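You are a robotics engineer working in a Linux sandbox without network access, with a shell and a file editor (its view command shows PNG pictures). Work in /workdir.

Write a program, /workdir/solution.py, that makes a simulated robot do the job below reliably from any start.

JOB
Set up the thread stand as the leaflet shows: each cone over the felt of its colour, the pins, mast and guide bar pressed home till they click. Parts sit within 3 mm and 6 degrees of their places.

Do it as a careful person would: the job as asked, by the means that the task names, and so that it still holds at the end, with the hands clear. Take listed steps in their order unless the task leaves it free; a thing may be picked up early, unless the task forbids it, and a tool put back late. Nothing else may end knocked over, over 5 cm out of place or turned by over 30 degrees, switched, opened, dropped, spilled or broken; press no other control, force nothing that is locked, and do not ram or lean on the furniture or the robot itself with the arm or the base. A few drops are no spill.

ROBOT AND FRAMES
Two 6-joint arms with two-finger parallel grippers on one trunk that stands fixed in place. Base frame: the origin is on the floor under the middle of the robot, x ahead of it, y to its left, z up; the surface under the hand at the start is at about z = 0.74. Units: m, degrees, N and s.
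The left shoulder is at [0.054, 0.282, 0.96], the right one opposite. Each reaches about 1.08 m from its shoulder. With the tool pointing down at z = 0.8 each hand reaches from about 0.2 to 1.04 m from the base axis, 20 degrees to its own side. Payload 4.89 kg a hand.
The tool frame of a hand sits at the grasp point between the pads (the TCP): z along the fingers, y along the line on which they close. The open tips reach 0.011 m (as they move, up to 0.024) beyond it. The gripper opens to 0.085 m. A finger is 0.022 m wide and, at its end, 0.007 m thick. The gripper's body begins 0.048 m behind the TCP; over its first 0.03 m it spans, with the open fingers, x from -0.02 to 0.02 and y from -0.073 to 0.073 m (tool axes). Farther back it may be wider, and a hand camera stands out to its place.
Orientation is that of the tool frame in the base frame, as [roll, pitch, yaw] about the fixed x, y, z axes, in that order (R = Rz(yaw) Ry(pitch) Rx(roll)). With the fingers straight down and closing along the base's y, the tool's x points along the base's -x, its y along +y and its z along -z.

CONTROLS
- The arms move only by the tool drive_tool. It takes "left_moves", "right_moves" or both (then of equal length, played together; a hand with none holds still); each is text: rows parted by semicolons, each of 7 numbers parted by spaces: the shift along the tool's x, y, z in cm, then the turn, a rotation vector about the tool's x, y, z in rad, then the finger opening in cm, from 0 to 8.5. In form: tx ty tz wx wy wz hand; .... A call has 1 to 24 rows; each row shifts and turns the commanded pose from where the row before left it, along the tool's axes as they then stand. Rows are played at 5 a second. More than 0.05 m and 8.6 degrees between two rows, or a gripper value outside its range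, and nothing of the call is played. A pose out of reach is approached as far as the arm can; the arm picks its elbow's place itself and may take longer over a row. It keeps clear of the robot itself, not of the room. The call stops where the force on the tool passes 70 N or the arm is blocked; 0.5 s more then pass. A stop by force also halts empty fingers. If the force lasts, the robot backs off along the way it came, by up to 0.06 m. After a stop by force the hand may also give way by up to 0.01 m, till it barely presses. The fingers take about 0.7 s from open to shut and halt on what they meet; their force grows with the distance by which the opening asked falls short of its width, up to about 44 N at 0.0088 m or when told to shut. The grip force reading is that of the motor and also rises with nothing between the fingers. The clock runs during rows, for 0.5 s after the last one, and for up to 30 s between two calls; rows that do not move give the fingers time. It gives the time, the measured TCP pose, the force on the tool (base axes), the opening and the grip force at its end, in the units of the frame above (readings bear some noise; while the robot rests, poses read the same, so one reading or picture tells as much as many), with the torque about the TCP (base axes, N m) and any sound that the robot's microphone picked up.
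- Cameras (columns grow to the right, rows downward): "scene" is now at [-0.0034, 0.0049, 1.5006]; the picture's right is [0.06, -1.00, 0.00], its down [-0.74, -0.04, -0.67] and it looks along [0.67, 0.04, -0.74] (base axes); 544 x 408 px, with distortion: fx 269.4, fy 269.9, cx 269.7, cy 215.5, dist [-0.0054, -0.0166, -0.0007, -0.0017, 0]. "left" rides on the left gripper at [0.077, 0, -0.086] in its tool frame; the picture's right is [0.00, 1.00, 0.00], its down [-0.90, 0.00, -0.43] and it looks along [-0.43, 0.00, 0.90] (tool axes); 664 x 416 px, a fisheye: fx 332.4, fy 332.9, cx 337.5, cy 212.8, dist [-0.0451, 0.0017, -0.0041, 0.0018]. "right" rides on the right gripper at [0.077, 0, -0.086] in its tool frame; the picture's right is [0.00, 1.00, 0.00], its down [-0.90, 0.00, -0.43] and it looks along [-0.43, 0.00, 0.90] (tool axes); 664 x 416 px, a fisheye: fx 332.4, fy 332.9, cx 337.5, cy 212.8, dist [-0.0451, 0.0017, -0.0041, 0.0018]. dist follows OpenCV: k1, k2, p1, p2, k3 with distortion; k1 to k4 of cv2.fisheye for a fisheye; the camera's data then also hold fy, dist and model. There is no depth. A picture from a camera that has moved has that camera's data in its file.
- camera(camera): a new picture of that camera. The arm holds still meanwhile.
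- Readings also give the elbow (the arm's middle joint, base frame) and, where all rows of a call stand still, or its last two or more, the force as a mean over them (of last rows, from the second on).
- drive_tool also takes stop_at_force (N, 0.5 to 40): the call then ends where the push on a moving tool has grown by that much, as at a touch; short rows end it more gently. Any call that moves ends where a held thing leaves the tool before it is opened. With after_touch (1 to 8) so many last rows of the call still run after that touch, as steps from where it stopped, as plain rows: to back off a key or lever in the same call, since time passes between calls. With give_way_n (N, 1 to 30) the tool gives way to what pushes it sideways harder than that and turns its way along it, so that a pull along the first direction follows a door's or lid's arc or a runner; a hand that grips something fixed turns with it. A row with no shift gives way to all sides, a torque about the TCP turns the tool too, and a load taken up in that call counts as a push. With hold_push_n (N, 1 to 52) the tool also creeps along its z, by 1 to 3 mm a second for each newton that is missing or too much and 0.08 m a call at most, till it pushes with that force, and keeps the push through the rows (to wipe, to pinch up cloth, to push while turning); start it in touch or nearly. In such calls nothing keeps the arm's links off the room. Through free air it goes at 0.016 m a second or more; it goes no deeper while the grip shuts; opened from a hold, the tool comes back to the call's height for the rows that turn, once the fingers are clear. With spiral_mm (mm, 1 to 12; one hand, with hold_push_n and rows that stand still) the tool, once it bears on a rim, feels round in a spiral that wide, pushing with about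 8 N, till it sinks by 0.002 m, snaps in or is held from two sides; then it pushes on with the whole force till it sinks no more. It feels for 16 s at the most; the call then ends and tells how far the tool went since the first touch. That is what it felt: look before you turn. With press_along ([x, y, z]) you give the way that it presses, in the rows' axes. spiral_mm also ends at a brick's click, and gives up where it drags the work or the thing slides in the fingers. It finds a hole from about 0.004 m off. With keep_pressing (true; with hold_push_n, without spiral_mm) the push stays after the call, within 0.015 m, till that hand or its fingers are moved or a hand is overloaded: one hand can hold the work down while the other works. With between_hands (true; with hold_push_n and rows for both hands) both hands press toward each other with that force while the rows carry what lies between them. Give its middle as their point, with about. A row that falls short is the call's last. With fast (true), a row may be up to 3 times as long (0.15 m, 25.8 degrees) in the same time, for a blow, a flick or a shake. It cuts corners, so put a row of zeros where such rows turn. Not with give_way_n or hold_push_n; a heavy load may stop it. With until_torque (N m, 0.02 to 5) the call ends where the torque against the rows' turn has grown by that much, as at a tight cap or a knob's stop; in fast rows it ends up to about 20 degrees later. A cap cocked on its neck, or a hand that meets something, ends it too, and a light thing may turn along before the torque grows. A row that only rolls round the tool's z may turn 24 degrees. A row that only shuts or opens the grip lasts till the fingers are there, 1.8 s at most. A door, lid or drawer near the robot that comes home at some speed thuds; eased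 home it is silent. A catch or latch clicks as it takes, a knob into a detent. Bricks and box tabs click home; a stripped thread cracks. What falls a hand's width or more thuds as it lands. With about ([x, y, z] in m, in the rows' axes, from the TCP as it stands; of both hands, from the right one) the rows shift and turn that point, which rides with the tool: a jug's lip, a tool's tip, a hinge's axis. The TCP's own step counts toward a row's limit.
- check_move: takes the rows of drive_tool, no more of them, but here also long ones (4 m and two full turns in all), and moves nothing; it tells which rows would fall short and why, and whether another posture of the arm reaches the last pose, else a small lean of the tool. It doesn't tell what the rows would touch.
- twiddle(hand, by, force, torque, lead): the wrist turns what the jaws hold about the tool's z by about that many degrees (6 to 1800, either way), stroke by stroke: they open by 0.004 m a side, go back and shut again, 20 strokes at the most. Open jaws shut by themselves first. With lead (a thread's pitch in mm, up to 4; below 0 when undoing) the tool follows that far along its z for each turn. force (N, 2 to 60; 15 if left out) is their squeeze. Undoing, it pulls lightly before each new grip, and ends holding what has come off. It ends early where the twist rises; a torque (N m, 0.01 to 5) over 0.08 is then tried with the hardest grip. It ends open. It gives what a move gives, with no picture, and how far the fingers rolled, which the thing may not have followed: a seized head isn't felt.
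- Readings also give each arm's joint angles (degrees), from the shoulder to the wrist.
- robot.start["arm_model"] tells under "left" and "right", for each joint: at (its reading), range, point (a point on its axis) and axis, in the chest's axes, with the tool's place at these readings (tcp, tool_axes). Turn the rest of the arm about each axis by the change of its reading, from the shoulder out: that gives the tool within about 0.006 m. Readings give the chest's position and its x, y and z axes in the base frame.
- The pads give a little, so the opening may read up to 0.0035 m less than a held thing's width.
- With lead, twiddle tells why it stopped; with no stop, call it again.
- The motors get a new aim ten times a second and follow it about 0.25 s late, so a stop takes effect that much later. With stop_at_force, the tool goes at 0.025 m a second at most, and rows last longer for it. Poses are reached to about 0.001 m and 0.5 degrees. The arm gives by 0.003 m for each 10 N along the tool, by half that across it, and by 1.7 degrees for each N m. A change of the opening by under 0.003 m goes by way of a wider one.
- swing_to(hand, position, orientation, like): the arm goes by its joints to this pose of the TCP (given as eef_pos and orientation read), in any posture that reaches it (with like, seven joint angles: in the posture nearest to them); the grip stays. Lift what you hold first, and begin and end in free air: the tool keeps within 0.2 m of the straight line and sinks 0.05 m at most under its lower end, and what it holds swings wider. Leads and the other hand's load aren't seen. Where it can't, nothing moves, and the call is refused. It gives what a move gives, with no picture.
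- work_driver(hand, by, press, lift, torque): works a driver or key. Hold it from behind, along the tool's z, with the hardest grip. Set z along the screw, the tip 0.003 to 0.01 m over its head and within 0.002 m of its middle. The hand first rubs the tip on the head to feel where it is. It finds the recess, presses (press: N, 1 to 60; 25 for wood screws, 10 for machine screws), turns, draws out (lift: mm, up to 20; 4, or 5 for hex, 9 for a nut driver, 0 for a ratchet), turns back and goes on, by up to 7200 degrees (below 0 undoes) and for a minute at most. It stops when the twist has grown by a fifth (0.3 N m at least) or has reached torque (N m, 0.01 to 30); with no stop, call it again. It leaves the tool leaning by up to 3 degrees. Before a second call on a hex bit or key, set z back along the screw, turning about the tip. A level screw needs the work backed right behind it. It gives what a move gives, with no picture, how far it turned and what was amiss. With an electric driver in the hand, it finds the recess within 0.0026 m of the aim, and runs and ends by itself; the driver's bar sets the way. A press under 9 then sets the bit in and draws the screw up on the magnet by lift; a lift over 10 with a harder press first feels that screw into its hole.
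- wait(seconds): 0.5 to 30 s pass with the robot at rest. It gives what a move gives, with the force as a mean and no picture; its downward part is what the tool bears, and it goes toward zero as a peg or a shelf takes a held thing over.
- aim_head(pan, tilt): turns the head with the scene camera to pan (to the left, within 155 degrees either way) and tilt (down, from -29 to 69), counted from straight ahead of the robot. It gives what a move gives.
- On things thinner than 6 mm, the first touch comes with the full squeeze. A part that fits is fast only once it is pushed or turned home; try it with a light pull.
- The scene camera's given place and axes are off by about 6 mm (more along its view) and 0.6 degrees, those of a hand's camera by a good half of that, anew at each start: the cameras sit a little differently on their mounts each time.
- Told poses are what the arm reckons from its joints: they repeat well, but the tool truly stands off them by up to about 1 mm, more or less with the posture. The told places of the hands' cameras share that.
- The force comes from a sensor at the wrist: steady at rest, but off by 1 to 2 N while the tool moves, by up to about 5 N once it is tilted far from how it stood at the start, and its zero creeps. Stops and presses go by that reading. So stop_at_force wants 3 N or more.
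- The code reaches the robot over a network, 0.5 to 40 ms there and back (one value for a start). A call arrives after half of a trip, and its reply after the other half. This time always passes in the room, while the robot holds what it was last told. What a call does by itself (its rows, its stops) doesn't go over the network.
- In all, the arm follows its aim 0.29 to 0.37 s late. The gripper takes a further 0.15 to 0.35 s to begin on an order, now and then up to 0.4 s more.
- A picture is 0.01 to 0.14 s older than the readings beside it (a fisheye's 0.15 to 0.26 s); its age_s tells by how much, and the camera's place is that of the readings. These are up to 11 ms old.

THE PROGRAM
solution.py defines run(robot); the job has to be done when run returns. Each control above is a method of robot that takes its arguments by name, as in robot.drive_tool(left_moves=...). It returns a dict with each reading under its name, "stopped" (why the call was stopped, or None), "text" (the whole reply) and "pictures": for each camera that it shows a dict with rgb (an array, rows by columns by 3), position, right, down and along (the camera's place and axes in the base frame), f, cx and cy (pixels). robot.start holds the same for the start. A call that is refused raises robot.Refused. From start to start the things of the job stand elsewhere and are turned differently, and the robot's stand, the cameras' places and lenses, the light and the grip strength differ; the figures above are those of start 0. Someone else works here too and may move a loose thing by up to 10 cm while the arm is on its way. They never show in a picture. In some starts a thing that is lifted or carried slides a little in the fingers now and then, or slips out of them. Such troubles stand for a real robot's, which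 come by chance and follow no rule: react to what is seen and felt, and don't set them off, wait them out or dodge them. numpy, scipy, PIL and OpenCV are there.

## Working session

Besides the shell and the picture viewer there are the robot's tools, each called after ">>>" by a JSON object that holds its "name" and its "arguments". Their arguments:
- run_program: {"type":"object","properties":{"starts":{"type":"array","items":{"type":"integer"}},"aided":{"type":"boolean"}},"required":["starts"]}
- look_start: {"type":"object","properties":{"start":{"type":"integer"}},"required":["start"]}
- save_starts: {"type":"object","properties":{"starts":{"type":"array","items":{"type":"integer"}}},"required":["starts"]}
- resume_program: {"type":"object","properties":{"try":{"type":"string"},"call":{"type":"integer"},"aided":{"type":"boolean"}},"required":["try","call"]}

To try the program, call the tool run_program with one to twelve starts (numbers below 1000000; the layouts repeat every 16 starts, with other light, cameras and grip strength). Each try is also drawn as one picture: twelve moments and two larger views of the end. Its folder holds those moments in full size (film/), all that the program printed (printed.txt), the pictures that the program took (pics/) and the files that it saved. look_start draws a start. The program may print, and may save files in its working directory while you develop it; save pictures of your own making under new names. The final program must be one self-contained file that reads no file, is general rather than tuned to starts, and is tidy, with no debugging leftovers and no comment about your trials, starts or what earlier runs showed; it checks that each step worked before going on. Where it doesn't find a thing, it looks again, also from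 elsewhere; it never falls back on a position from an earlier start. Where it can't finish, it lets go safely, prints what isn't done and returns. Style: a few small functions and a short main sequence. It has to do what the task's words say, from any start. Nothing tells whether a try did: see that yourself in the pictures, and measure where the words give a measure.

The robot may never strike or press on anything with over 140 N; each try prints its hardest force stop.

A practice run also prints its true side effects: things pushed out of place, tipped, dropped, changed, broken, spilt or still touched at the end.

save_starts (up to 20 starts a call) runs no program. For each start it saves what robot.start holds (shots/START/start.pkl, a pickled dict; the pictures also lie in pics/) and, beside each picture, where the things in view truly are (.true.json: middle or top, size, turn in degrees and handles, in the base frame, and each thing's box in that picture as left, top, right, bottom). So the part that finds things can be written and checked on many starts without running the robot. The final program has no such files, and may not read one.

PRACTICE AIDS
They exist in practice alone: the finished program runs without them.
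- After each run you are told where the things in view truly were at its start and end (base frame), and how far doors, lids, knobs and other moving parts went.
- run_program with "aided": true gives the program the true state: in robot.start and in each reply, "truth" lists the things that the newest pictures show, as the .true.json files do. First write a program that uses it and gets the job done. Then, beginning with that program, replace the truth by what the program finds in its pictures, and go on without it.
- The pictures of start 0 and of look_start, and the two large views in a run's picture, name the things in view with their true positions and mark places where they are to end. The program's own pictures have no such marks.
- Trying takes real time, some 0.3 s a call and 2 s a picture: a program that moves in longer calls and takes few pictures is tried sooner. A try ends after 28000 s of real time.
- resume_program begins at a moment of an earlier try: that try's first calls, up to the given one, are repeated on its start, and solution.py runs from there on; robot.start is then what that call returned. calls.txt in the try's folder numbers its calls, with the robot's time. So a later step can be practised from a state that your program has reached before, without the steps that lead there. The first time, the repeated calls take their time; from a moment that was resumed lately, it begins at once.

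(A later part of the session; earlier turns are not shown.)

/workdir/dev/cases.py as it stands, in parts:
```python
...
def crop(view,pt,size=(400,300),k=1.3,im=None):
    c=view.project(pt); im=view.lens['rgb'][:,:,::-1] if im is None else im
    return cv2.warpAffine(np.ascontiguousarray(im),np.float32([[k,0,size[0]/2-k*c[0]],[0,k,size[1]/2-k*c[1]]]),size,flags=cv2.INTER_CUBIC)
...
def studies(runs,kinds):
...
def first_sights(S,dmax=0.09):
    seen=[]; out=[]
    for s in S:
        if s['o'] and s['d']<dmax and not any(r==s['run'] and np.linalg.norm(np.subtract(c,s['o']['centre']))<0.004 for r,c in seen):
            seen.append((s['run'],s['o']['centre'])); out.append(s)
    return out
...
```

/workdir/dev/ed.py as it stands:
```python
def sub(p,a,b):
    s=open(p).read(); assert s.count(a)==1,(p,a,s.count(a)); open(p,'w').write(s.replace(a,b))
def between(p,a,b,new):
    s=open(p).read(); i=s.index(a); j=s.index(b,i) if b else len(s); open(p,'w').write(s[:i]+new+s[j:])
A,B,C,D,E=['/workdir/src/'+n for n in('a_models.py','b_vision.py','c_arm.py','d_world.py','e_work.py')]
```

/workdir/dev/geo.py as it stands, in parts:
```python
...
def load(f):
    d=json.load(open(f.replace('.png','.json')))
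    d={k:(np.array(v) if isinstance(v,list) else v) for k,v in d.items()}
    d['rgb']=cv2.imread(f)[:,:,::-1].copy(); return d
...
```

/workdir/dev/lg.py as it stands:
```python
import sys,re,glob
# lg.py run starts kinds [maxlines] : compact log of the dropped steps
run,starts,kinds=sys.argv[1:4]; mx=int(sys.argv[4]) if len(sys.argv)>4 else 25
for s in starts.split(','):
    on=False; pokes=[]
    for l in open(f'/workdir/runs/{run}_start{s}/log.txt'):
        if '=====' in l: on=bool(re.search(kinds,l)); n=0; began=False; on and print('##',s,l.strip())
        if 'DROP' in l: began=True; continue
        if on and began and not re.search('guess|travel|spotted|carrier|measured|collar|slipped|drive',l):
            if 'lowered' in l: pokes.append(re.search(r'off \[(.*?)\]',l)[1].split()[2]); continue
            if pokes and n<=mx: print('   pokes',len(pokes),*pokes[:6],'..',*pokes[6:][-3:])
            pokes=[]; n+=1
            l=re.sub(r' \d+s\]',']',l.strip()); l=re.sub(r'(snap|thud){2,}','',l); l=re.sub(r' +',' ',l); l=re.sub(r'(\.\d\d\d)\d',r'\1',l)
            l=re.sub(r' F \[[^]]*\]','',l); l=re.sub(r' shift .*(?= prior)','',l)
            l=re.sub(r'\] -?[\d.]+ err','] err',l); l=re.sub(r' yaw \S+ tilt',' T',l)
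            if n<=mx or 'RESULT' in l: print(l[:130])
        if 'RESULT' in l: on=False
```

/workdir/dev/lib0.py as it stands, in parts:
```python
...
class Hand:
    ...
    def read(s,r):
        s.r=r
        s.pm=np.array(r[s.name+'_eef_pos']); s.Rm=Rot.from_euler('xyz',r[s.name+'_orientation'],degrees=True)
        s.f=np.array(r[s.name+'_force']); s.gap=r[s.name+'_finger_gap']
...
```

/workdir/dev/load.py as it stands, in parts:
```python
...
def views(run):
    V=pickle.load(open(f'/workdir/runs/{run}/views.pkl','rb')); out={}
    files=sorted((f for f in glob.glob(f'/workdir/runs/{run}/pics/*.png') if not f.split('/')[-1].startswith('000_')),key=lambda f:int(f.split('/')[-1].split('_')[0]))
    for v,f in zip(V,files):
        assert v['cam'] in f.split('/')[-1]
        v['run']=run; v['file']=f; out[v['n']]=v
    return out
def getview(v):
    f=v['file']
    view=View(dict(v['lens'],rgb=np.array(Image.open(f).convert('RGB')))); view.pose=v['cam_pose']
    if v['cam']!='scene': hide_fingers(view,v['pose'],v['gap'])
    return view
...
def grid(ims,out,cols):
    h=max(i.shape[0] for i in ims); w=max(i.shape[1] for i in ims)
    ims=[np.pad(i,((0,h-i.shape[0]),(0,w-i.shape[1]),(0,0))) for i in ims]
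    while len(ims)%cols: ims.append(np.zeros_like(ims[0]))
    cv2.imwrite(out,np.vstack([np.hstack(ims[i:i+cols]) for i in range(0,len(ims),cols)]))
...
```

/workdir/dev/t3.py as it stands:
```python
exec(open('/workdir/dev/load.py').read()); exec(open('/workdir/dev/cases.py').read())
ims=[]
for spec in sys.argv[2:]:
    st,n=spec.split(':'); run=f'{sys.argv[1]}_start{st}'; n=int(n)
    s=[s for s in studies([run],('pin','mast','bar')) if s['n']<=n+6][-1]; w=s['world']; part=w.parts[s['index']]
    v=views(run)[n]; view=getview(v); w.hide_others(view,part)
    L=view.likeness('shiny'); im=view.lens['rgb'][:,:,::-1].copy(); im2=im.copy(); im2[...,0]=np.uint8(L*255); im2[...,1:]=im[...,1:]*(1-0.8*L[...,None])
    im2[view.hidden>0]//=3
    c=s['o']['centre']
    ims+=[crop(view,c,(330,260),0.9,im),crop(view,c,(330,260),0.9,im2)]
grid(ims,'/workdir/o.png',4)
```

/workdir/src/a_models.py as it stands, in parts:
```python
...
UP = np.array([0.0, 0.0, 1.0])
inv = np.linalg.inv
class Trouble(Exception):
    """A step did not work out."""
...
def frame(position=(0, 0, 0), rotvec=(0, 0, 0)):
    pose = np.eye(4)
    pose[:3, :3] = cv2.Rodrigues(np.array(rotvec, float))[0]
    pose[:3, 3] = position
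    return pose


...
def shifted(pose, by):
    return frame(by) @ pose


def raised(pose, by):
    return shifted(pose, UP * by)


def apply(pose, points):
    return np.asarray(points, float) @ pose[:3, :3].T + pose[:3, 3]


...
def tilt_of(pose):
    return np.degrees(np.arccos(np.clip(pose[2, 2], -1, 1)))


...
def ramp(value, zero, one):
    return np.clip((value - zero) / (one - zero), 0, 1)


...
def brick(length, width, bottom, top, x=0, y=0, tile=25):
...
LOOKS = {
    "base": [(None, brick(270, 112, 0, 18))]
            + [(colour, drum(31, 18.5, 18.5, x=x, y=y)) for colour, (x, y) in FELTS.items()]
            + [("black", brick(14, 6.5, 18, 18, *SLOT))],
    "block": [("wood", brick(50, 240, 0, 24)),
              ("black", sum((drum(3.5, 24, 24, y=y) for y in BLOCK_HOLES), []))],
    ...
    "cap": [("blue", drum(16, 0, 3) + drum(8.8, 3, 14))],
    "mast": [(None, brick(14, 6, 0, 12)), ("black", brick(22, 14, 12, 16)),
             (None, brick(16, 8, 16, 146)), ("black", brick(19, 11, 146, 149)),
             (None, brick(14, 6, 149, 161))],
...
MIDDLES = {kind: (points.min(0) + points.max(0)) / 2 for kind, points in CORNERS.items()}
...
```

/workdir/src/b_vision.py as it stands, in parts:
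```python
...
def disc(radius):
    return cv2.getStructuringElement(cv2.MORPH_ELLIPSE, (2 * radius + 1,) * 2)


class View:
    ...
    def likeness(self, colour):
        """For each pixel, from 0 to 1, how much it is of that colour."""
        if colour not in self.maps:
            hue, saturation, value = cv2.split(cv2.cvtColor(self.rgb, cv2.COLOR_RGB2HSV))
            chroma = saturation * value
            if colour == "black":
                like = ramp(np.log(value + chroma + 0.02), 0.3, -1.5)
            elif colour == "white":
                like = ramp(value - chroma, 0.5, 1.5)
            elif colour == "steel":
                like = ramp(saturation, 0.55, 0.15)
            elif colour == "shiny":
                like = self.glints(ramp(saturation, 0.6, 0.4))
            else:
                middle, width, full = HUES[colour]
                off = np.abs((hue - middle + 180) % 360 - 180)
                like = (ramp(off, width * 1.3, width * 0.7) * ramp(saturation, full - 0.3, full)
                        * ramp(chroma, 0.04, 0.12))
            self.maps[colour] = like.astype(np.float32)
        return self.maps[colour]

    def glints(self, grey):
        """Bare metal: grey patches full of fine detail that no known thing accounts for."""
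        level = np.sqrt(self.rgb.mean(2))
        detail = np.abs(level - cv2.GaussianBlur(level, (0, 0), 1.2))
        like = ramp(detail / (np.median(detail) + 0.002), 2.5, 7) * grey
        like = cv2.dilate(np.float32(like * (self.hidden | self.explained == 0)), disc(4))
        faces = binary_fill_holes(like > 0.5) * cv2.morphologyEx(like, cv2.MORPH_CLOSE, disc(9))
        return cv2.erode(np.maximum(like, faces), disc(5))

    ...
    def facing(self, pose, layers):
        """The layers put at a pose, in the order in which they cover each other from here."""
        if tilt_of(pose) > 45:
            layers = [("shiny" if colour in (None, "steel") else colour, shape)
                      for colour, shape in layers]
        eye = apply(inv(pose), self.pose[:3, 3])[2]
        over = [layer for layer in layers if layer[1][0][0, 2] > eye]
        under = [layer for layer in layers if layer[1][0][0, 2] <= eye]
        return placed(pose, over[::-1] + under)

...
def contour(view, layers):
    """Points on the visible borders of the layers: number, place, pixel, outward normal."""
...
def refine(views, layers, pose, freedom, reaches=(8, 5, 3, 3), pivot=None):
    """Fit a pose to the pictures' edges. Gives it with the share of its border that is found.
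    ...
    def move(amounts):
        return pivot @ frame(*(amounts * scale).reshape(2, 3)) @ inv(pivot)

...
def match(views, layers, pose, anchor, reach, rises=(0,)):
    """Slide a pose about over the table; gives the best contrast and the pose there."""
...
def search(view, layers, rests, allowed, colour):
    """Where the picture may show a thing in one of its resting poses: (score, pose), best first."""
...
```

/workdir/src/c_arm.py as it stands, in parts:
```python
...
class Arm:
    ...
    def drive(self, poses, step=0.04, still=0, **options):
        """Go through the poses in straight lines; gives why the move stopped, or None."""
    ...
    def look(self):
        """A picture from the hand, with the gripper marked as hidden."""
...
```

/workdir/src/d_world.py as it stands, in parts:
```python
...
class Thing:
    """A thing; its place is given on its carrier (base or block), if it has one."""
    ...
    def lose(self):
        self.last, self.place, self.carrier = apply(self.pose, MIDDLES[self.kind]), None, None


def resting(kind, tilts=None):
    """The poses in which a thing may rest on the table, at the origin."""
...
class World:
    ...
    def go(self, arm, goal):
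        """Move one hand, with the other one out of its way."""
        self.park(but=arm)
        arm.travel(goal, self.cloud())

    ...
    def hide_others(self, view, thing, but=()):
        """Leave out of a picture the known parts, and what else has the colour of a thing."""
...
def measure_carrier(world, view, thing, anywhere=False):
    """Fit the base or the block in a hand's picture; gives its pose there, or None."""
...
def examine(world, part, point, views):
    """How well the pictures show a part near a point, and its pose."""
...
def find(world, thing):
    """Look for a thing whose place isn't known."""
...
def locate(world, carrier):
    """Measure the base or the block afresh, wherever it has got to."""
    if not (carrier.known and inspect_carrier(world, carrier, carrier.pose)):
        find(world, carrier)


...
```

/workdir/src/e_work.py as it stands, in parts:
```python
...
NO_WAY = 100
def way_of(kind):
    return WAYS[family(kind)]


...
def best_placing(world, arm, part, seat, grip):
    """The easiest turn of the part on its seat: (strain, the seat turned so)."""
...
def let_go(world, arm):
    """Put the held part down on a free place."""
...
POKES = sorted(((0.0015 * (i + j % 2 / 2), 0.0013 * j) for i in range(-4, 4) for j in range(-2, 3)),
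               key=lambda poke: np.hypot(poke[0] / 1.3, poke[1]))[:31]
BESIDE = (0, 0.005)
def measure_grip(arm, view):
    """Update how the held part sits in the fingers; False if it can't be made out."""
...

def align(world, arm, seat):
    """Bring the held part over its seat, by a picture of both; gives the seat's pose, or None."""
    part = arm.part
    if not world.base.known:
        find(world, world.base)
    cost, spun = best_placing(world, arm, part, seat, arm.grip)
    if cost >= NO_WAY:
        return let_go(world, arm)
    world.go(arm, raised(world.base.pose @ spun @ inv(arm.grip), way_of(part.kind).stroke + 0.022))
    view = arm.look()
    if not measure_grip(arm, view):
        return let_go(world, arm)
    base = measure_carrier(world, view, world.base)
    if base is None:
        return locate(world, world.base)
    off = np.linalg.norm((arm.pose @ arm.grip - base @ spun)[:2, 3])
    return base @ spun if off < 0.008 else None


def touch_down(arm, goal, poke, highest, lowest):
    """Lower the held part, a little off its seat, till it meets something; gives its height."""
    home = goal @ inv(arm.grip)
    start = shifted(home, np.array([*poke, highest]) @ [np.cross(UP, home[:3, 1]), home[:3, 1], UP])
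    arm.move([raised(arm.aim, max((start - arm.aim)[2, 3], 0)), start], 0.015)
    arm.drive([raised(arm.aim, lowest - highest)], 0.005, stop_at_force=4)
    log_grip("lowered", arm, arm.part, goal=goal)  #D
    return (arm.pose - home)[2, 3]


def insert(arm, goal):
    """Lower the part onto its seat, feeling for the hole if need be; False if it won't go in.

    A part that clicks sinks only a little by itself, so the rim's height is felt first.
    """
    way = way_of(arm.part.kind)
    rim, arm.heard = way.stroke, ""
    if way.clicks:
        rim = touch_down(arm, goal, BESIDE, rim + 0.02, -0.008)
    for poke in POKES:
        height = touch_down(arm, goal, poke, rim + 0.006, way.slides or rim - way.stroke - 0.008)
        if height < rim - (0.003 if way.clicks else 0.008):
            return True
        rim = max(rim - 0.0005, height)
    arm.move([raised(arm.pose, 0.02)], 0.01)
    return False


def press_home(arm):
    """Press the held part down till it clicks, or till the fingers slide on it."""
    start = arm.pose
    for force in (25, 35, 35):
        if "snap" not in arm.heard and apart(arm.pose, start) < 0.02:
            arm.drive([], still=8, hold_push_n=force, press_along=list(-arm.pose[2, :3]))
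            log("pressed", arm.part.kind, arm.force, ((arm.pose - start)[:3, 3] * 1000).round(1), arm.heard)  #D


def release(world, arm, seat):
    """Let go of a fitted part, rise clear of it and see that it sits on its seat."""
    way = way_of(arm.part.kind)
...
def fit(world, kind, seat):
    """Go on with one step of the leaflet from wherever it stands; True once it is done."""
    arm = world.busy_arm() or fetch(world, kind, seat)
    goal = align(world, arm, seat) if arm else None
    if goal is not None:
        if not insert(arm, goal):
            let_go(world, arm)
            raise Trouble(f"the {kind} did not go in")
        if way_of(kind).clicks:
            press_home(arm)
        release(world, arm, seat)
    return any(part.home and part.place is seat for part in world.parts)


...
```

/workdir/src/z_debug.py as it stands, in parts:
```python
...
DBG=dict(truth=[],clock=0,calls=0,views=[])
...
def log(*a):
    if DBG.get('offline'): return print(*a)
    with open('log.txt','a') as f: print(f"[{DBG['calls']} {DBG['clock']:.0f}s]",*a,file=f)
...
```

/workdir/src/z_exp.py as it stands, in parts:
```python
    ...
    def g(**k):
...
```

```bash
cd /workdir && python3 - <<'E'
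import glob,re,collections
for f in sorted(glob.glob('/workdir/runs/010_start*/log.txt')):
    P=[];lean=0
    for l in open(f):
        m=re.search(r'plan (.*?): (\w+) .*lean (\d+) roll (\S+)',l)
        if m: lean=int(m[3]);arm=m[2];roll=m[4]
        if 'in hand' in l: ih=re.sub(' +',' ',l); ih=re.search(r'in hand (\S+)',ih)[1]+' '+(re.search(r'err\(tool\) (\[.*?\])',ih) or ['',''])[1]
        if 'carrier base' in l and not P: cb=re.sub(' +',' ',l); cb=re.search(r'base (\S+)',cb)[1]+' '+(re.search(r'err (\[.*?\] yaw \S+)',cb) or ['',''])[1]
        m=re.search(r'lowered (.*?) gap.*off \[(.*?)\]',l)
        if m: P.append(m[2].split());k=m[1].split()[-1]
        elif P and 'drive' not in l:
            if k in('pin','bar') and len(P)>2 and len(P)<20 or k=='bar': print(f[-10:-8],k,arm,lean,roll,'grip',ih,'base',cb,'|',' '.join(p[2] for p in P),'in at',P[-1][:2])
            P=[]
E
```

```text
28 pin left 0 -6 grip 0.96 [-1.3 1. 0.2] base 1.00 [1.9 0.3 0.2] yaw -0.8 | 11.5 11.4 5.7 in at ['-0.3', '-1.4']
29 pin left 0 1 grip 0.91 [-2.7 -0.5 -0.2] base 1.00 [ 0.7 -0.8 0.3] yaw 0.7 | 11.1 11.2 5.4 in at ['1.6', '-0.2']
29 bar right 0 -65 grip 0.83 [ 0.8 -1.3 -1. ] base 0.92 [ 0.5 -1. 0.4] yaw 0.5 | 11.7 1. in at ['-0.1', '0.1']
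30 pin left 0 3 grip 0.75 [1.7 0.5 0.1] base 1.00 [-2.2 0. 0.2] yaw -0.4 | 11.5 11.7 5.4 in at ['1.4', '0.1']
31 pin left 64 124 grip 0.00 [-1.8 -0.7 -1.1] base 0.70 [-0.8 1.9 -0.4] yaw 0.8 | 10.5 10.4 10.5 10.3 10.3 10.4 10.3 10.3 5.8 in at ['2.3', '1.9']
33 pin right 64 4 grip 0.00 [-0.3 0. -0.7] base 1.00 [-1.6 -0.3 1.2] yaw -0.2 | 10.5 10.5 10.7 10.5 10.6 10.5 10.7 5.1 in at ['1.7', '1.']
33 bar left 0 -48 grip 0.90 [ 0.5 -1.7 -1.6] base 0.90 [ 0.7 -1.1 0.4] yaw 0.3 | 11.6 0.8 in at ['-0.1', '0.2']
34 pin left 0 -2 grip 0.72 [-0.5 1.2 0.4] base 1.00 [0.4 0.9 0.2] yaw 0.7 | 11.2 11.4 6.3 in at ['0.', '-1.3']
34 pin right 0 3 grip 0.79 [-1.4 0.4 0.5] base 1.00 [-0.3 -0.1 0.4] yaw 0.8 | 11.1 10.8 6.2 in at ['-0.1', '1.1']
35 pin left 0 6 grip 0.68 [ 0.2 0.4 -0.3] base 1.00 [-0.8 0.7 0.2] yaw 0.7 | 11.7 11.6 7. in at ['1.5', '-0.2']
36 pin left 65 55 grip 0.00 [-0.8 -0.4 -2.5] base 0.99 [ 1.3 -0.1 0.3] yaw 0.6 | 13.4 13.1 13.3 9. in at ['-0.4', '1.9']
37 pin left 0 -0 grip 0.73 [-1.6 0.6 0. ] base 1.00 [0.5 1.2 0.3] yaw -2.0 | 11.1 11.1 6.3 in at ['1.8', '-0.7']
37 bar left 0 30 grip 0.24 [ 1.3 -0.3 -2.1] base 0.90 [ 0.4 -0.3 0.4] yaw -2.2 | 7.6 7.3 7.3 7.7 7.3 7.2 7.6 7.5 9.3 -1.4 in at ['-0.3', '-2.7']
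38 pin left 0 -6 grip 0.79 [-2.9 1. 0.2] base 1.00 [1.3 0.1 0.6] yaw 0.2 | 11.1 11. 6. in at ['1.4', '0.']
38 bar right 0 -57 grip 0.88 [-0.5 -0.8 -1.8] base 0.93 [0.2 0.2 0. ] yaw 1.3 | 12.2 1.3 in at ['0.1', '0.3']
39 pin right 0 5 grip 0.96 [-0.2 -0.4 0.3] base 1.00 [-0. -0.5 0.7] yaw 0.1 | 10.8 10.8 5.3 in at ['0.8', '1.3']
39 pin left 0 6 grip 0.00 [ -3.5 0. -24.9] base 1.00 [ 0.6 -1.2 0.4] yaw 0.5 | 28.5 31.4 36.7 31.3 in at ['-0.5', '-0.7']
39 bar left 0 68 grip 0.88 [-1.1 -0.2 -0.5] base 0.97 [ 0.7 -1. 0.3] yaw 0.3 | 11.4 0.6 in at ['-0.1', '0.6']
```

```bash
cd /workdir && cp -r src src_v4 && cat > /tmp/e1.py <<'EOF'
exec(open('/workdir/dev/ed.py').read())
between(E,'def align(','def touch_down(','''def align(world, arm, seat):
    """Bring the held part over its seat, by a picture of both; gives the seat's pose, or None.

    Where that picture doesn't show the base, the base is measured from above first.
    """
    part = arm.part
    if not world.base.known:
        find(world, world.base)
    for located in (False, True):
        cost, spun = best_placing(world, arm, part, seat, arm.grip)
        if cost >= NO_WAY:
            return let_go(world, arm)
        tool = world.base.pose @ spun @ inv(arm.grip)
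        world.go(arm, raised(tool, way_of(part.kind).stroke + 0.022))
        view = arm.look()
        if not measure_grip(arm, view):
            return let_go(world, arm)
        base = measure_carrier(world, view, world.base)
        if base is not None or located:
            break
        locate(world, world.base)
    goal = (world.base.pose if base is None else base) @ spun
    return goal if np.linalg.norm((arm.pose @ arm.grip - goal)[:2, 3]) < 0.008 else None


''')
sub(E,'poke[1]))[:31]','poke[1]))[:19]')
sub(E,'''        rim = max(rim - 0.0005, height)
    arm.move([raised(arm.pose, 0.02)], 0.01)
    return False
''','''        rim = max(rim - 0.0005, height)
    return False
''')
sub(E,'''    """Press the held part down till it clicks, or till the fingers slide on it."""''','''    """Press the held part down till it clicks; False if the fingers slide on it instead."""''')
sub(E,'''round(1), arm.heard)  #D


def release''','''round(1), arm.heard)  #D
    return "snap" in arm.heard


def release''')
sub(E,'''    if way.clicks:
        part.home = "snap" in arm.heard
        part.place = seat if part.home else raised(seat, way.stroke / 2)
    elif share > 0.45 and abs((pose - part.pose)[2, 3]) < 0.003:
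        part.home = True
    else:
        part.lose()
''','''    part.home = way.clicks or (share > 0.45 and abs((pose - part.pose)[2, 3]) < 0.003)
    if not part.home:
        part.lose()
''')
sub(E,'''        if not insert(arm, goal):
            let_go(world, arm)
            raise Trouble(f"the {kind} did not go in")
        if way_of(kind).clicks:
            press_home(arm)
        release''','''        if not insert(arm, goal) or (way_of(kind).clicks and not press_home(arm)):
            arm.drive([raised(arm.pose, 0.045)], 0.01)
            let_go(world, arm)
            raise Trouble(f"the {kind} did not go in")
        release''')
EOF
python3 /tmp/e1.py; python3 dev/lg.py 010 32,29,37,38,39 mast 14 | cut -c1-110;  python3 dev/t3.py 010 28:425 28:421
```

```text
## 32 [368 699s] ===== mast 12
[388] study tilt 90 mast 0.54 [0.756 0.138 0.750] err [ 41.1 -50.4 -12.6] T 89
[400] study tilt 90 mast 0.28 [0.757 0.119 0.747] err [ 41.8 -68.8 -14.2] T 89
[410] study tilt 91 mast 0.38 [ 0.755 -0.018 0.749] err [ 41. -46.3 -13.9] T 89
[430] study tilt 91 mast 0.39 [0.754 0.188 0.751] err [ 39.4 0.2 -12.1] T 89
[430] TROUBLE no hand can get at the mast
[440] study tilt 91 mast 0.56 [0.756 0.138 0.752] err [ 40.9 -49.7 -11.7] T 89
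[452] study tilt 89 mast 0.17 [0.793 0.120 0.758] err [ 1.2 -9.9 -1.9] T 89
[462] study tilt 90 mast 0.31 [0.757 0.119 0.747] err [ 41.9 -68.7 -14.9] T 89
[470] TROUBLE no hand can get at the mast
[479] study tilt 90 mast 0.41 [0.756 0.141 0.748] err [ 40.9 -47.5 -13.1] T 89
[491] study tilt 91 mast 0.47 [0.757 0.143 0.749] err [ 41.8 -45.5 -13.2] T 89
[511] study tilt 93 mast 0.40 [0.746 0.139 0.759] err [102.6 -5.9 -7.5] T 89
[523] TROUBLE the mast is nowhere to be seen
[523] RESULT mast 12 dropped False 4 459s
## 29 [284 500s] ===== mast 12
[304] study tilt 96 mast 0.58 [0.689 0.062 0.779] err [ 9.8 17.9 2.9] T 91
[316] study tilt 94 mast 0.36 [0.674 0.016 0.773] err [ 28.9 127.6 -0.3] T 91
[331] study tilt 91 mast 0.86 [0.680 0.044 0.769] err [ 1.6 -1.5 0.4] T 91
[331] TROUBLE no hand can get at the mast
[341] study tilt 91 mast 0.88 [0.680 0.044 0.769] err [ 1.9 -1.4 -0. ] T 91
[353] study tilt 91 mast 0.89 [0.681 0.044 0.769] err [ 2.5 -1.4 -0.1] T 91
[353] TROUBLE no hand can get at the mast
[363] study tilt 90 mast 0.89 [0.680 0.044 0.769] err [ 1.9 -1.5 0.6] T 91
[375] study tilt 91 mast 0.83 [0.684 0.043 0.773] err [ 5.8 -1.9 3.5] T 91
[375] TROUBLE no hand can get at the mast
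[385] study tilt 90 mast 0.85 [0.680 0.043 0.769] err [ 1.9 -1.7 2.1] T 91
[388] TROUBLE no hand can get at the mast
[397] study tilt 91 mast 0.87 [0.680 0.044 0.769] err [ 1.7 -1.4 -0.1] T 91
[400] TROUBLE no hand can get at the mast
[468] RESULT mast 12 dropped True 9 538s
## 37 [377 684s] ===== mast 12
[403] study tilt 90 mast 0.58 [ 0.417 -0.084 0.767] err [ 4.5 25.4 -0.4] T 91
[416] study tilt 89 mast 0.84 [0.430 0.049 0.773] err [ 4.9 -1.1 6.2] T 91
[416] turnover mast: right cost 9.5 tilt 89->91 leans 12 11 rolls -48 6 [ 0.593 -0.257 0.768 ]
[420] shut mast gap 0.006
[435] study tilt 91 mast 0.89 [ 0.661 -0.260 0.752] err [-0.2 -0.5 0.3] T 91
[438] plan mast: right cost 2.0 lean 61 roll 1
[442] shut mast gap 0.006
[448] in hand 1.00 mast gap 0.006 prior err [-0.8 -1.3 0.4] tilt 0 vs 0.3
   pokes 4 11.5 11.5 11.4 -0.5 ..
[460] seated mast 1.00 [0.422 0.034 0.746] err [ 0.8 0.5 -0.2] T 0
[460] RESULT mast 12 dropped True 4 200s
## 38 [286 570s] ===== mast 12
[305] study tilt 102 mast 0.62 [0.745 0.097 0.783] err [ 9.6 33. 7.7] T 83
[317] study tilt 91 mast 0.00 [0.733 0.317 0.747] err [-21.6 96.4 -12.7] T 83
[331] study tilt 90 mast 0.73 [0.778 0.219 0.768] err [1.9 1.1 9.9] T 83
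[331] turnover mast: right cost 5.0 tilt 90->91 leans 40 41 rolls -49 4 [ 0.522 -0.26 0.769]
[337] shut mast gap 0.006
[352] study tilt 91 mast 0.84 [ 0.660 -0.258 0.747] err [ 0.8 0. -3.9] T 91
[355] plan mast: left cost 2.6 lean 61 roll -50
[361] shut mast gap 0.006
[367] in hand 0.92 mast gap 0.006 prior err [-0.7 0.1 1.1] tilt 0 vs 0.1
   pokes 2 10.4 -1.5 ..
[375] seated mast 0.98 [0.719 0.130 0.746] err [ 1.5 0.1 -0.3] T 0
[375] RESULT mast 12 dropped True 3 228s
## 39 [301 506s] ===== mast 12
[327] study tilt 78 mast 0.40 [0.678 0.100 0.742] err [25.1 4.5 -5.6] T 88
[347] study tilt 87 mast 0.54 [0.656 0.093 0.763] err [ 1.2 -3.9 2.2] T 88
[350] turnover mast: right cost 8.6 tilt 87->91 leans 0 4 rolls 12 -1 [ 0.619 -0.3 0.767]
[355] shut mast gap 0.005
[370] study tilt 90 mast 0.88 [ 0.660 -0.300 0.750] err [ 0.1 -1.2 -0.2] T 91
[373] plan mast: right cost 2.1 lean 61 roll -2
[377] shut mast gap 0.005
[382] in hand 0.91 mast gap 0.005 prior err [ 0.7 -0.1 0.1] tilt 0 vs 0.2
   pokes 2 11.8 -0.5 ..
[390] seated mast 0.99 [ 0.545 -0.009 0.746] err [-1.1 -1. -0.3] T 0
[390] RESULT mast 12 dropped True 4 227sTraceback (most recent call last):
  File "/workdir/dev/t3.py", line 6, in <module>
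    v=views(run)[n]; view=getview(v); w.hide_others(view,part)
      ~~~~~~~~~~^^^
KeyError: 421
```

```bash
cd /workdir && python3 - <<'E'
import pickle
for s in (28,32,29):
    V=pickle.load(open(f'runs/010_start{s}/views.pkl','rb')); print(s,[v['n'] for v in V if {28:410<v['n']<440,32:375<v['n']<400,29:320<v['n']<335}[s]])
E
python3 dev/t3.py 010 28:425 28:422 32:388 32:385 29:331 29:328
```

```text
28 [419, 422, 425, 428, 430, 433, 436, 439]
32 [382, 385, 388, 391, 394, 397]
29 [321, 325, 328, 331]
```

View /workdir/o.png

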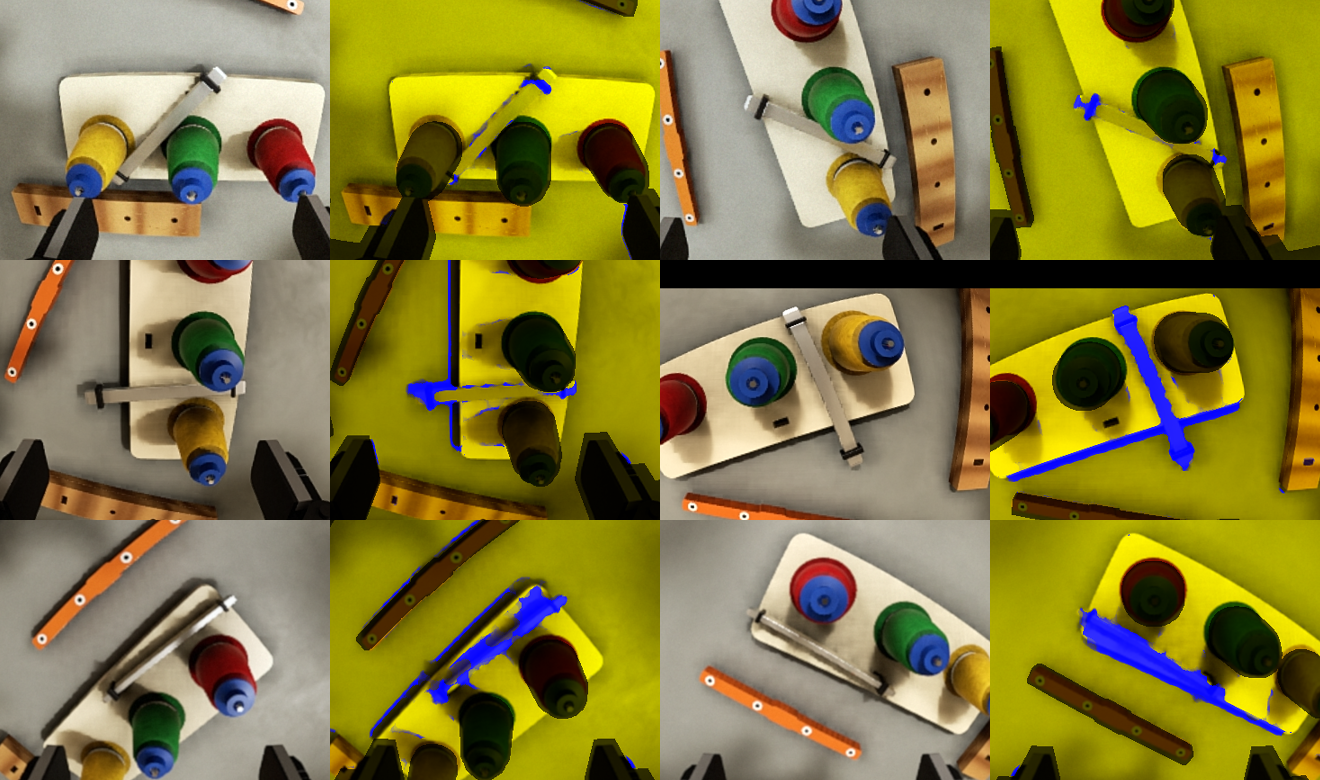

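```bash
cd /workdir && cat > dev/t9.py <<'E'
# collars alone, on the recorded mast studies:  t9.py part(0|1)
exec(open('/workdir/dev/load.py').read()); exec(open('/workdir/dev/cases.py').read())
DBG['quiet']=1; log_guess=lambda *a:None
S=studies([f'010_start{s}' for s in range(28,40)],['mast'])
T=first_sights(S); F=[s for s in S if s['d']>0.15][::2]
COL=[l for l in LOOKS['mast'] if l[0]]
for s in (T+F)[int(sys.argv[1])::2]:
    w=s['world']; part=w.parts[s['index']]; o=s['o']; t=time.time(); true=s['d']<0.1
    point=s['point'] if not true or s['d']<0.03 else np.array(o['centre'])+(0.008,-0.006,0)
    vs=[getview(v) for v in s['views']]
    for v in vs: w.hide_others(v,part)
    poses=[shifted(p,(point-apply(p,MIDDLES['mast']))*(1-UP)) for p in resting('mast')]
    G=sorted((match(vs,COL,p,MIDDLES['mast'],0.035,(0,0.009,0.018)) for p in poses),key=lambda g:-g[0])
    out=[]
    for c,p in G[:4]:
        p,share=refine(vs,COL,p,(3,3,3,6,6,6),(6,4,3,3),frame(apply(p,MIDDLES['mast'])))
        out.append((match(vs,COL,p,MIDDLES['mast'],0)[0],share,c,p))
    c2,share,c,p=max(out,key=lambda x:x[0]+x[1]/2)
    print('T' if true else 'F',s['run'][9:],s['n'],'coarse %.2f fine %.2f share %.2f tilt %.0f'%(c,c2,share,tilt_of(p)),*(((apply(p,MIDDLES['mast'])-o['centre'])*1000).round(1),o['tilt']) if true else (),'%.0fs'%(time.time()-t),flush=True)
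E
export OMP_NUM_THREADS=1; (python3 dev/t9.py 0 > /tmp/a0 & python3 dev/t9.py 1 > /tmp/a1; wait); cat /tmp/a0 /tmp/a1 | sort -r
```

```text
T 39 370 coarse 0.33 fine 0.33 share 0.80 tilt 90 [-0.1 -0.5  0.7] 91 6s
T 39 327 coarse 0.24 fine 0.29 share 0.74 tilt 90 [-1.2  2.4  0.2] 88 4s
T 38 352 coarse 0.32 fine 0.33 share 0.82 tilt 90 [0.1 0.9 0.4] 91 4s
T 38 305 coarse 0.25 fine 0.27 share 0.26 tilt 91 [28.8 -5.3 -9.5] 83 4s
T 37 435 coarse 0.34 fine 0.35 share 0.81 tilt 90 [-0.4 -0.   0.6] 91 5s
T 37 403 coarse 0.30 fine 0.24 share 0.40 tilt 94 [20.7  4.3 -0.4] 91 4s
T 36 329 coarse 0.30 fine 0.34 share 0.69 tilt 92 [ 0.  -0.3  1. ] 91 4s
T 35 321 coarse 0.35 fine 0.36 share 0.68 tilt 91 [-1.6  0.8  0.5] 91 4s
T 35 290 coarse 0.28 fine 0.31 share 0.70 tilt 92 [0.2 0.3 1.3] 91 3s
T 34 458 coarse 0.32 fine 0.30 share 0.37 tilt 84 [-28.   -9.  -52.9] 37 4s
T 34 361 coarse 0.41 fine 0.42 share 0.82 tilt 90 [-0.4 -0.   0.5] 91 4s
T 34 329 coarse 0.27 fine 0.26 share 0.66 tilt 91 [6.3 0.7 0.6] 89 4s
T 33 334 coarse 0.27 fine 0.29 share 0.79 tilt 92 [ 1.2 -1.2  1.3] 91 4s
T 32 388 coarse 0.35 fine 0.30 share 0.43 tilt 88 [  5.2 -15.4   1.1] 89 4s
T 31 398 coarse 0.28 fine 0.32 share 0.69 tilt 91 [ 1.6 -2.1  1.4] 91 4s
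T 30 433 coarse 0.38 fine 0.39 share 0.77 tilt 90 [-2.6 -0.5  0.9] 91 4s
T 30 405 coarse 0.33 fine 0.33 share 0.78 tilt 90 [-2.  -0.9  0.5] 91 4s
T 30 363 coarse 0.29 fine 0.29 share 0.53 tilt 92 [ 3.5 -0.2  0.8] 91 4s
T 29 445 coarse 0.33 fine 0.34 share 0.85 tilt 90 [ 0.  -0.8  0.5] 91 4s
T 29 304 coarse 0.24 fine 0.23 share 0.41 tilt 89 [39.9  3.6 -4.1] 91 4s
T 28 425 coarse 0.36 fine 0.45 share 0.83 tilt 92 [3.3 0.4 1.5] 91 4s
F 30 421 coarse 0.13 fine 0.16 share 0.18 tilt 91 5s
```

```bash
cd /workdir && cat > /tmp/e2.py <<'EOF'
exec(open('/workdir/dev/ed.py').read())
sub(A,'("black", brick(22, 14, 12, 16))','("collar", brick(22, 14, 12, 16))')
sub(A,'("black", brick(19, 11, 146, 149))','("collar", brick(19, 11, 146, 149))')
sub(B,'''        if tilt_of(pose) > 45:
            layers = [("shiny" if colour in (None, "steel") else colour, shape)
                      for colour, shape in layers]
''','''        names = {None: "shiny", "steel": "shiny"} if tilt_of(pose) > 45 else {"collar": "black"}
        layers = [(names.get(colour, colour), shape) for colour, shape in layers]
''')
sub(B,'''            elif colour == "white":''','''            elif colour == "collar":
                round_it = cv2.morphologyEx(value, cv2.MORPH_CLOSE, disc(8))
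                like = ramp(value / (round_it + 0.01), 0.85, 0.5)
            elif colour == "white":''')
EOF
python3 /tmp/e2.py
cat > dev/t9.py <<'E'
# the recorded mast studies:  t9.py part(0|1)
exec(open('/workdir/dev/load.py').read()); exec(open('/workdir/dev/cases.py').read())
DBG['quiet']=1; log_guess=lambda *a:None; log=lambda *a:None
RUNS=[f'010_start{s}' for s in range(28,40)]
S=studies(RUNS,['mast'])
T=first_sights(S); F=[s for s in S if s['d']>0.15][::2]
P=[dict(s,d=9,dummy=1) for s in studies(RUNS,['bar'])[::2]+studies(RUNS,['pin'])[::4]]
COL=[l for l in LOOKS['mast'] if l[0]]
for s in (T+F+P)[int(sys.argv[1])::2]:
    w=s['world']; part=Thing('mast') if s.get('dummy') else w.parts[s['index']]; o=s['o']; t=time.time(); true=s['d']<0.1
    point=s['point'] if not true or s['d']<0.03 else np.array(o['centre'])+(0.008,-0.006,0)
    vs=[getview(v) for v in s['views']]
    m,p=examine(w,part,point,vs)
    c2=match(vs,COL,p,MIDDLES['mast'],0)[0]; share=refine(vs,COL,p,(1,1,1,1,1,1),(3,))[1]
    print('T' if true else 'F',s['run'][9:],s['n'],'merit %.2f collar %.2f share %.2f tilt %.0f'%(m,c2,share,tilt_of(p)),*(((apply(p,MIDDLES['mast'])-o['centre'])*1000).round(1),o['tilt']) if true else (s['kind'],),flush=True)
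E
export OMP_NUM_THREADS=1; (python3 dev/t9.py 0 > /tmp/a0 & python3 dev/t9.py 1 > /tmp/a1; wait); cat /tmp/a0 /tmp/a1 | sort -r
```

```text
T 39 370 merit 0.94 collar 0.49 share 0.45 tilt 90 [ 0.2 -1.1 -0.5] 91
T 39 327 merit 0.86 collar 0.56 share 0.62 tilt 88 [ 0.2 -2.8 -0.8] 88
T 38 352 merit 0.95 collar 0.50 share 0.62 tilt 91 [ 0.9  0.  -3.9] 91
T 38 305 merit 0.87 collar 0.45 share 0.37 tilt 80 [ 5.2 -1.9 -0.6] 83
T 37 435 merit 1.00 collar 0.49 share 0.47 tilt 91 [-0.2 -0.6  0.3] 91
T 37 403 merit 0.91 collar 0.30 share 0.30 tilt 90 [ 2. -1.  2.] 91
T 36 329 merit 1.08 collar 0.58 share 0.59 tilt 92 [ 0.2  0.5 -0.1] 91
T 35 321 merit 1.03 collar 0.63 share 0.65 tilt 91 [-1.3  0.5  0. ] 91
T 35 290 merit 0.97 collar 0.39 share 0.39 tilt 90 [-2.1 -1.1  8.1] 91
T 34 458 merit 0.00 collar -0.15 share 0.00 tilt 89 [  1.9  10.2 -59.7] 37
T 34 361 merit 1.11 collar 0.53 share 0.67 tilt 91 [ 0.3  0.  -3.3] 91
T 34 329 merit 0.26 collar 0.43 share 0.52 tilt 91 [15.2  4.  -2.4] 89
T 33 334 merit 1.09 collar 0.57 share 0.75 tilt 91 [ 1.7 -2.2  0.6] 91
T 32 388 merit 1.16 collar 0.72 share 0.80 tilt 89 [-0.5  1.7 -0.2] 89
T 31 398 merit 0.98 collar 0.55 share 0.61 tilt 91 [ 2.8 -3.  -0.1] 91
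T 30 433 merit 1.24 collar 0.58 share 0.68 tilt 90 [-2.2 -1.5  0.8] 91
T 30 405 merit 1.09 collar 0.47 share 0.53 tilt 89 [-1.2 -2.1 -0.6] 91
T 30 363 merit 1.08 collar 0.54 share 0.69 tilt 91 [ 0.1 -0.6  0.7] 91
T 29 445 merit 0.97 collar 0.48 share 0.47 tilt 90 [ 0.3 -1.2  0.2] 91
T 29 304 merit 0.98 collar 0.40 share 0.50 tilt 92 [ 2.6 -2.2 -0. ] 91
T 28 425 merit 0.71 collar 0.70 share 0.81 tilt 92 [ 3.6 -0.   0.7] 91
F 39 423 merit 0.19 collar 0.21 share 0.12 tilt 88 bar
F 38 95 merit 0.00 collar 0.12 share 0.13 tilt 91 pin
F 38 397 merit 0.00 collar -0.01 share 0.09 tilt 91 bar
F 38 146 merit 0.46 collar 0.15 share 0.11 tilt 89 pin
F 36 72 merit 0.32 collar 0.02 share 0.32 tilt 93 pin
F 34 113 merit 0.43 collar 0.06 share 0.17 tilt 89 pin
F 33 384 merit 0.24 collar 0.11 share 0.12 tilt 85 bar
F 32 97 merit 0.00 collar -0.00 share 0.00 tilt 91 pin
F 31 54 merit 0.00 collar -0.01 share 0.00 tilt 91 pin
F 30 421 merit 0.13 collar 0.15 share 0.19 tilt 95 mast
F 29 73 merit 0.00 collar -0.00 share 0.00 tilt 91 pin
F 28 47 merit 0.23 collar 0.06 share 0.07 tilt 89 bar
F 28 110 merit 0.00 collar 0.00 share 0.00 tilt 91 pin
```

```bash
cd /workdir && cat > dev/t10.py <<'E'
exec(open('/workdir/dev/load.py').read()); exec(open('/workdir/dev/cases.py').read())
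DBG['quiet']=1
run,st,n=sys.argv[1:4]
s=[s for s in studies([f'{run}_start{st}'],('pin','mast','bar')) if s['n']==int(n)][0]
w=s['world']; part=w.parts[s['index']]; o=s['o']; print(s['point'],o['centre'],o['yaw'],s['d'])
point=s['point'] if s['d']<0.03 else np.array(o['centre'])+(0.008,-0.006,0)
vs=[getview(v) for v in s['views']]
m,p=examine(w,part,point,vs); ims=[]
for v in vs:
    im=v.lens['rgb'][:,:,::-1].copy(); im2=im//3; im2[...,0]=np.uint8(v.likeness('shiny')*255); im2[...,2]=np.uint8(v.likeness('collar')*255); im2[v.hidden>0]//=3
    for q in contour(v,v.facing(p,LOOKS[part.kind]))[2]: im[int(round(q[1]))%416,int(round(q[0]))%664]=(255,0,255)
    ims.append(np.vstack([crop(v,o['centre'],(330,260),0.9,i) for i in (im,im2)]))
grid(ims,'/workdir/o.png',3)
E
python3 dev/t10.py 010 34 329
```

```text
[0.6128 0.0855 0.9003] [0.639, 0.047, 0.762] -171.0 0.046527304316324146
   guess 0.35 tilt 91 [0.6542 0.051  0.7596] [ 0.36 -0.93 -0.02] share 0.21 merit 0.26
   guess 0.35 tilt 91 [0.6494 0.0491 0.7576] [ 0.34 -0.94 -0.02] share 0.20 merit -0.32
   guess 0.32 tilt 92 [0.6421 0.047  0.7597] [ 0.18 -0.98 -0.04] share 0.41 merit 0.21
   guess 0.29 tilt 92 [0.6335 0.0455 0.7561] [ 0.11 -0.99 -0.03] share 0.26 merit -0.30
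   guess 0.28 tilt 87 [0.6366 0.0455 0.759 ] [-0.17  0.98  0.04] share 0.29 merit -0.29
   guess 0.28 tilt 91 [0.6523 0.0492 0.7585] [ 0.26 -0.96 -0.02] share 0.17 merit -0.41
   guess 0.27 tilt 92 [0.6505 0.0498 0.756 ] [ 0.36 -0.93 -0.03] share 0.21 merit -0.32
   guess 0.26 tilt 95 [0.6451 0.0474 0.7556] [ 0.13 -0.99 -0.08] share 0.24 merit -0.49
collar [5.6 5.8 7.3]
collar []
```

View /workdir/o.png

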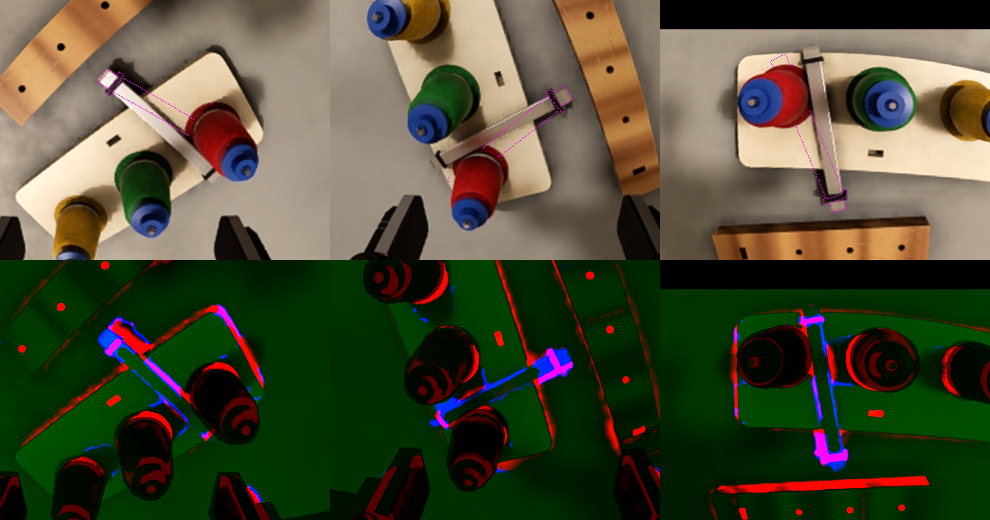

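```bash
cd /workdir && cat > dev/t11.py <<'E'
# the recorded pin studies:  t11.py part(0|1)
exec(open('/workdir/dev/load.py').read()); exec(open('/workdir/dev/cases.py').read())
DBG['quiet']=1; log_guess=lambda *a:None; log=lambda *a:None
RUNS=[f'010_start{s}' for s in range(28,40)]
S=studies(RUNS,['pin'])
T=first_sights(S); F=[s for s in S if s['d']>0.15][::2]
P=[dict(s,d=9,dummy=1) for s in studies(RUNS,['bar'])[::2]]
for s in (T+F+P)[int(sys.argv[1])::2]:
    w=s['world']; part=Thing('pin') if s.get('dummy') else w.parts[s['index']]; o=s['o']; t=time.time(); true=s['d']<0.1
    point=s['point'] if not true or s['d']<0.03 else np.array(o['centre'])+(0.008,-0.006,0)
    vs=[getview(v) for v in s['views']]
    m,p=examine(w,part,point,vs)
    print('T' if true else 'F',s['run'][9:],s['n'],'%.2f tilt %.0f'%(m,tilt_of(p)),*(((apply(p,MIDDLES['pin'])-o['centre'])*1000).round(0),o['tilt']) if true else (s['kind'],),flush=True)
E
export OMP_NUM_THREADS=1; (python3 dev/t11.py 0 > /tmp/a0 & python3 dev/t11.py 1 > /tmp/a1; wait); cat /tmp/a0 /tmp/a1 | sort -r > /tmp/pin_old
python3 - <<'EOF'
exec(open('/workdir/dev/ed.py').read())
sub(B,'''        like = cv2.dilate(np.float32(like * (self.hidden | self.explained == 0)), disc(4))
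        faces = binary_fill_holes(like > 0.5) * cv2.morphologyEx(like, cv2.MORPH_CLOSE, disc(9))
''','''        known = self.hidden | self.explained > 0
        like = cv2.dilate(np.float32(like * ~known), disc(4))
        enclosed = binary_fill_holes(known | (like > 0.5))
        faces = enclosed * cv2.morphologyEx(like, cv2.MORPH_CLOSE, disc(9))
''')
EOF
(python3 dev/t11.py 0 > /tmp/a0 & python3 dev/t11.py 1 > /tmp/a1; wait); cat /tmp/a0 /tmp/a1 | sort -r > /tmp/pin_new; paste /tmp/pin_old <(cut -d' ' -f4- /tmp/pin_new) | tr -s ' '
```

```text
T 38 95 0.85 tilt 97 [ 1. 1. -2.] 95	0.86 tilt 95 [ 1. 1. -3.] 95
T 37 51 1.00 tilt 0 [1. 1. 2.] 0	1.00 tilt 0 [1. 1. 2.] 0
T 37 112 0.94 tilt 91 [-0. 1. -1.] 95	1.04 tilt 91 [2. 3. 1.] 95
T 36 72 1.04 tilt 97 [ 3. -1. 3.] 95	1.03 tilt 95 [ 3. -1. 2.] 95
T 36 50 0.94 tilt 0 [ 1. -0. 2.] 0	0.94 tilt 0 [ 1. -0. 2.] 0
T 35 53 1.08 tilt 98 [ 1. -0. 3.] 95	1.08 tilt 98 [ 1. -0. 3.] 95
T 34 135 1.07 tilt 96 [1. 1. 1.] 94	1.07 tilt 96 [1. 1. 1.] 94
T 34 113 1.02 tilt 88 [2. 0. 2.] 90	1.01 tilt 91 [2. 0. 1.] 90
T 33 93 1.04 tilt 79 [ 1. -1. -1.] 81	0.97 tilt 83 [ 2. -1. -4.] 81
T 33 126 1.24 tilt 94 [-1. -1. -0.] 95	1.24 tilt 94 [-1. -1. -0.] 95
T 32 97 1.26 tilt 95 [-1. -0. -1.] 94	1.26 tilt 95 [-1. -0. -1.] 94
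T 32 73 0.94 tilt 98 [3. 6. 4.] 94	0.94 tilt 98 [3. 6. 4.] 94
T 32 53 0.99 tilt 72 [1. 1. 2.] 75	0.91 tilt 73 [1. 1. 2.] 75
T 31 66 1.08 tilt 98 [ 3. -2. 2.] 95	1.06 tilt 94 [ 2. -2. 1.] 95
T 30 73 1.19 tilt 95 [-2. -0. -2.] 94	1.19 tilt 95 [-2. -0. -2.] 94
T 30 53 0.99 tilt 71 [0. 0. 3.] 75	0.96 tilt 70 [-0. 0. 2.] 75
T 29 86 0.81 tilt 98 [ 1. -1. -2.] 95	0.83 tilt 98 [ 1. -1. -2.] 95
T 28 228 1.13 tilt 93 [ 1. 1. -1.] 94	1.13 tilt 93 [ 1. 1. -1.] 94
T 28 130 0.88 tilt 89 [ 4. -2. 1.] 95	0.88 tilt 89 [ 4. -2. 1.] 95
F 39 423 0.21 tilt 97 bar	0.21 tilt 97 bar
F 38 397 0.24 tilt 102 bar	0.00 tilt 94 bar
F 38 134 0.48 tilt 103 pin	0.56 tilt 99 pin
F 33 384 0.37 tilt 84 bar	0.37 tilt 84 bar
F 28 47 0.35 tilt 82 bar	0.35 tilt 82 bar
F 28 110 0.22 tilt 0 pin	0.22 tilt 0 pin
```

```bash
cd /workdir && export OMP_NUM_THREADS=1; (python3 dev/t9.py 0 > /tmp/a0 & python3 dev/t9.py 1 > /tmp/a1; wait); cat /tmp/a0 /tmp/a1 | sort -r | sed -E 's/collar.*share \S+ //; s/merit //' | tr -s ' '
```

```text
T 39 370 0.94 tilt 90 [ 0.2 -1.1 -0.5] 91
T 39 327 0.85 tilt 89 [ 0.2 -3.2 -0.3] 88
T 38 352 0.95 tilt 91 [ 0.9 0. -3.9] 91
T 38 305 0.89 tilt 81 [ 5.2 -1.9 -0.3] 83
T 37 435 1.00 tilt 91 [-0.2 -0.6 0.3] 91
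T 37 403 0.98 tilt 90 [ 1.8 -1.1 1.4] 91
T 36 329 1.08 tilt 92 [ 0.2 0.5 -0.1] 91
T 35 321 1.03 tilt 91 [-1.3 0.5 0. ] 91
T 35 290 0.97 tilt 91 [ 1.1 0.7 -1.1] 91
T 34 458 0.44 tilt 90 [ 39.2 -16.4 -44.6] 37
T 34 361 1.11 tilt 91 [ 0.3 0. -3.3] 91
T 34 329 1.14 tilt 90 [ 2. -0.2 0.4] 89
T 33 334 1.09 tilt 91 [ 1.7 -2.1 0.6] 91
T 32 388 1.17 tilt 89 [-0.4 1.7 -0.3] 89
T 31 398 0.97 tilt 91 [ 2.8 -3. -0. ] 91
T 30 433 1.24 tilt 90 [-2.2 -1.5 0.8] 91
T 30 405 1.09 tilt 89 [-1.2 -2.1 -0.6] 91
T 30 363 0.93 tilt 90 [ 0.2 -0.6 0.1] 91
T 29 445 0.97 tilt 90 [ 0.3 -1.2 0.2] 91
T 29 304 0.89 tilt 92 [ 2.4 -2. 0.7] 91
T 28 425 0.93 tilt 92 [ 4.2 -0.5 0. ] 91
F 39 423 0.00 tilt 91 bar
F 38 95 0.00 tilt 91 pin
F 38 397 0.00 tilt 91 bar
F 38 146 0.48 tilt 90 pin
F 36 72 0.32 tilt 93 pin
F 34 113 0.07 tilt 96 pin
F 33 384 0.24 tilt 85 bar
F 32 97 0.00 tilt 91 pin
F 31 54 0.00 tilt 91 pin
F 30 421 0.13 tilt 95 mast
F 29 73 0.00 tilt 91 pin
F 28 47 0.23 tilt 89 bar
F 28 110 0.00 tilt 91 pin
```

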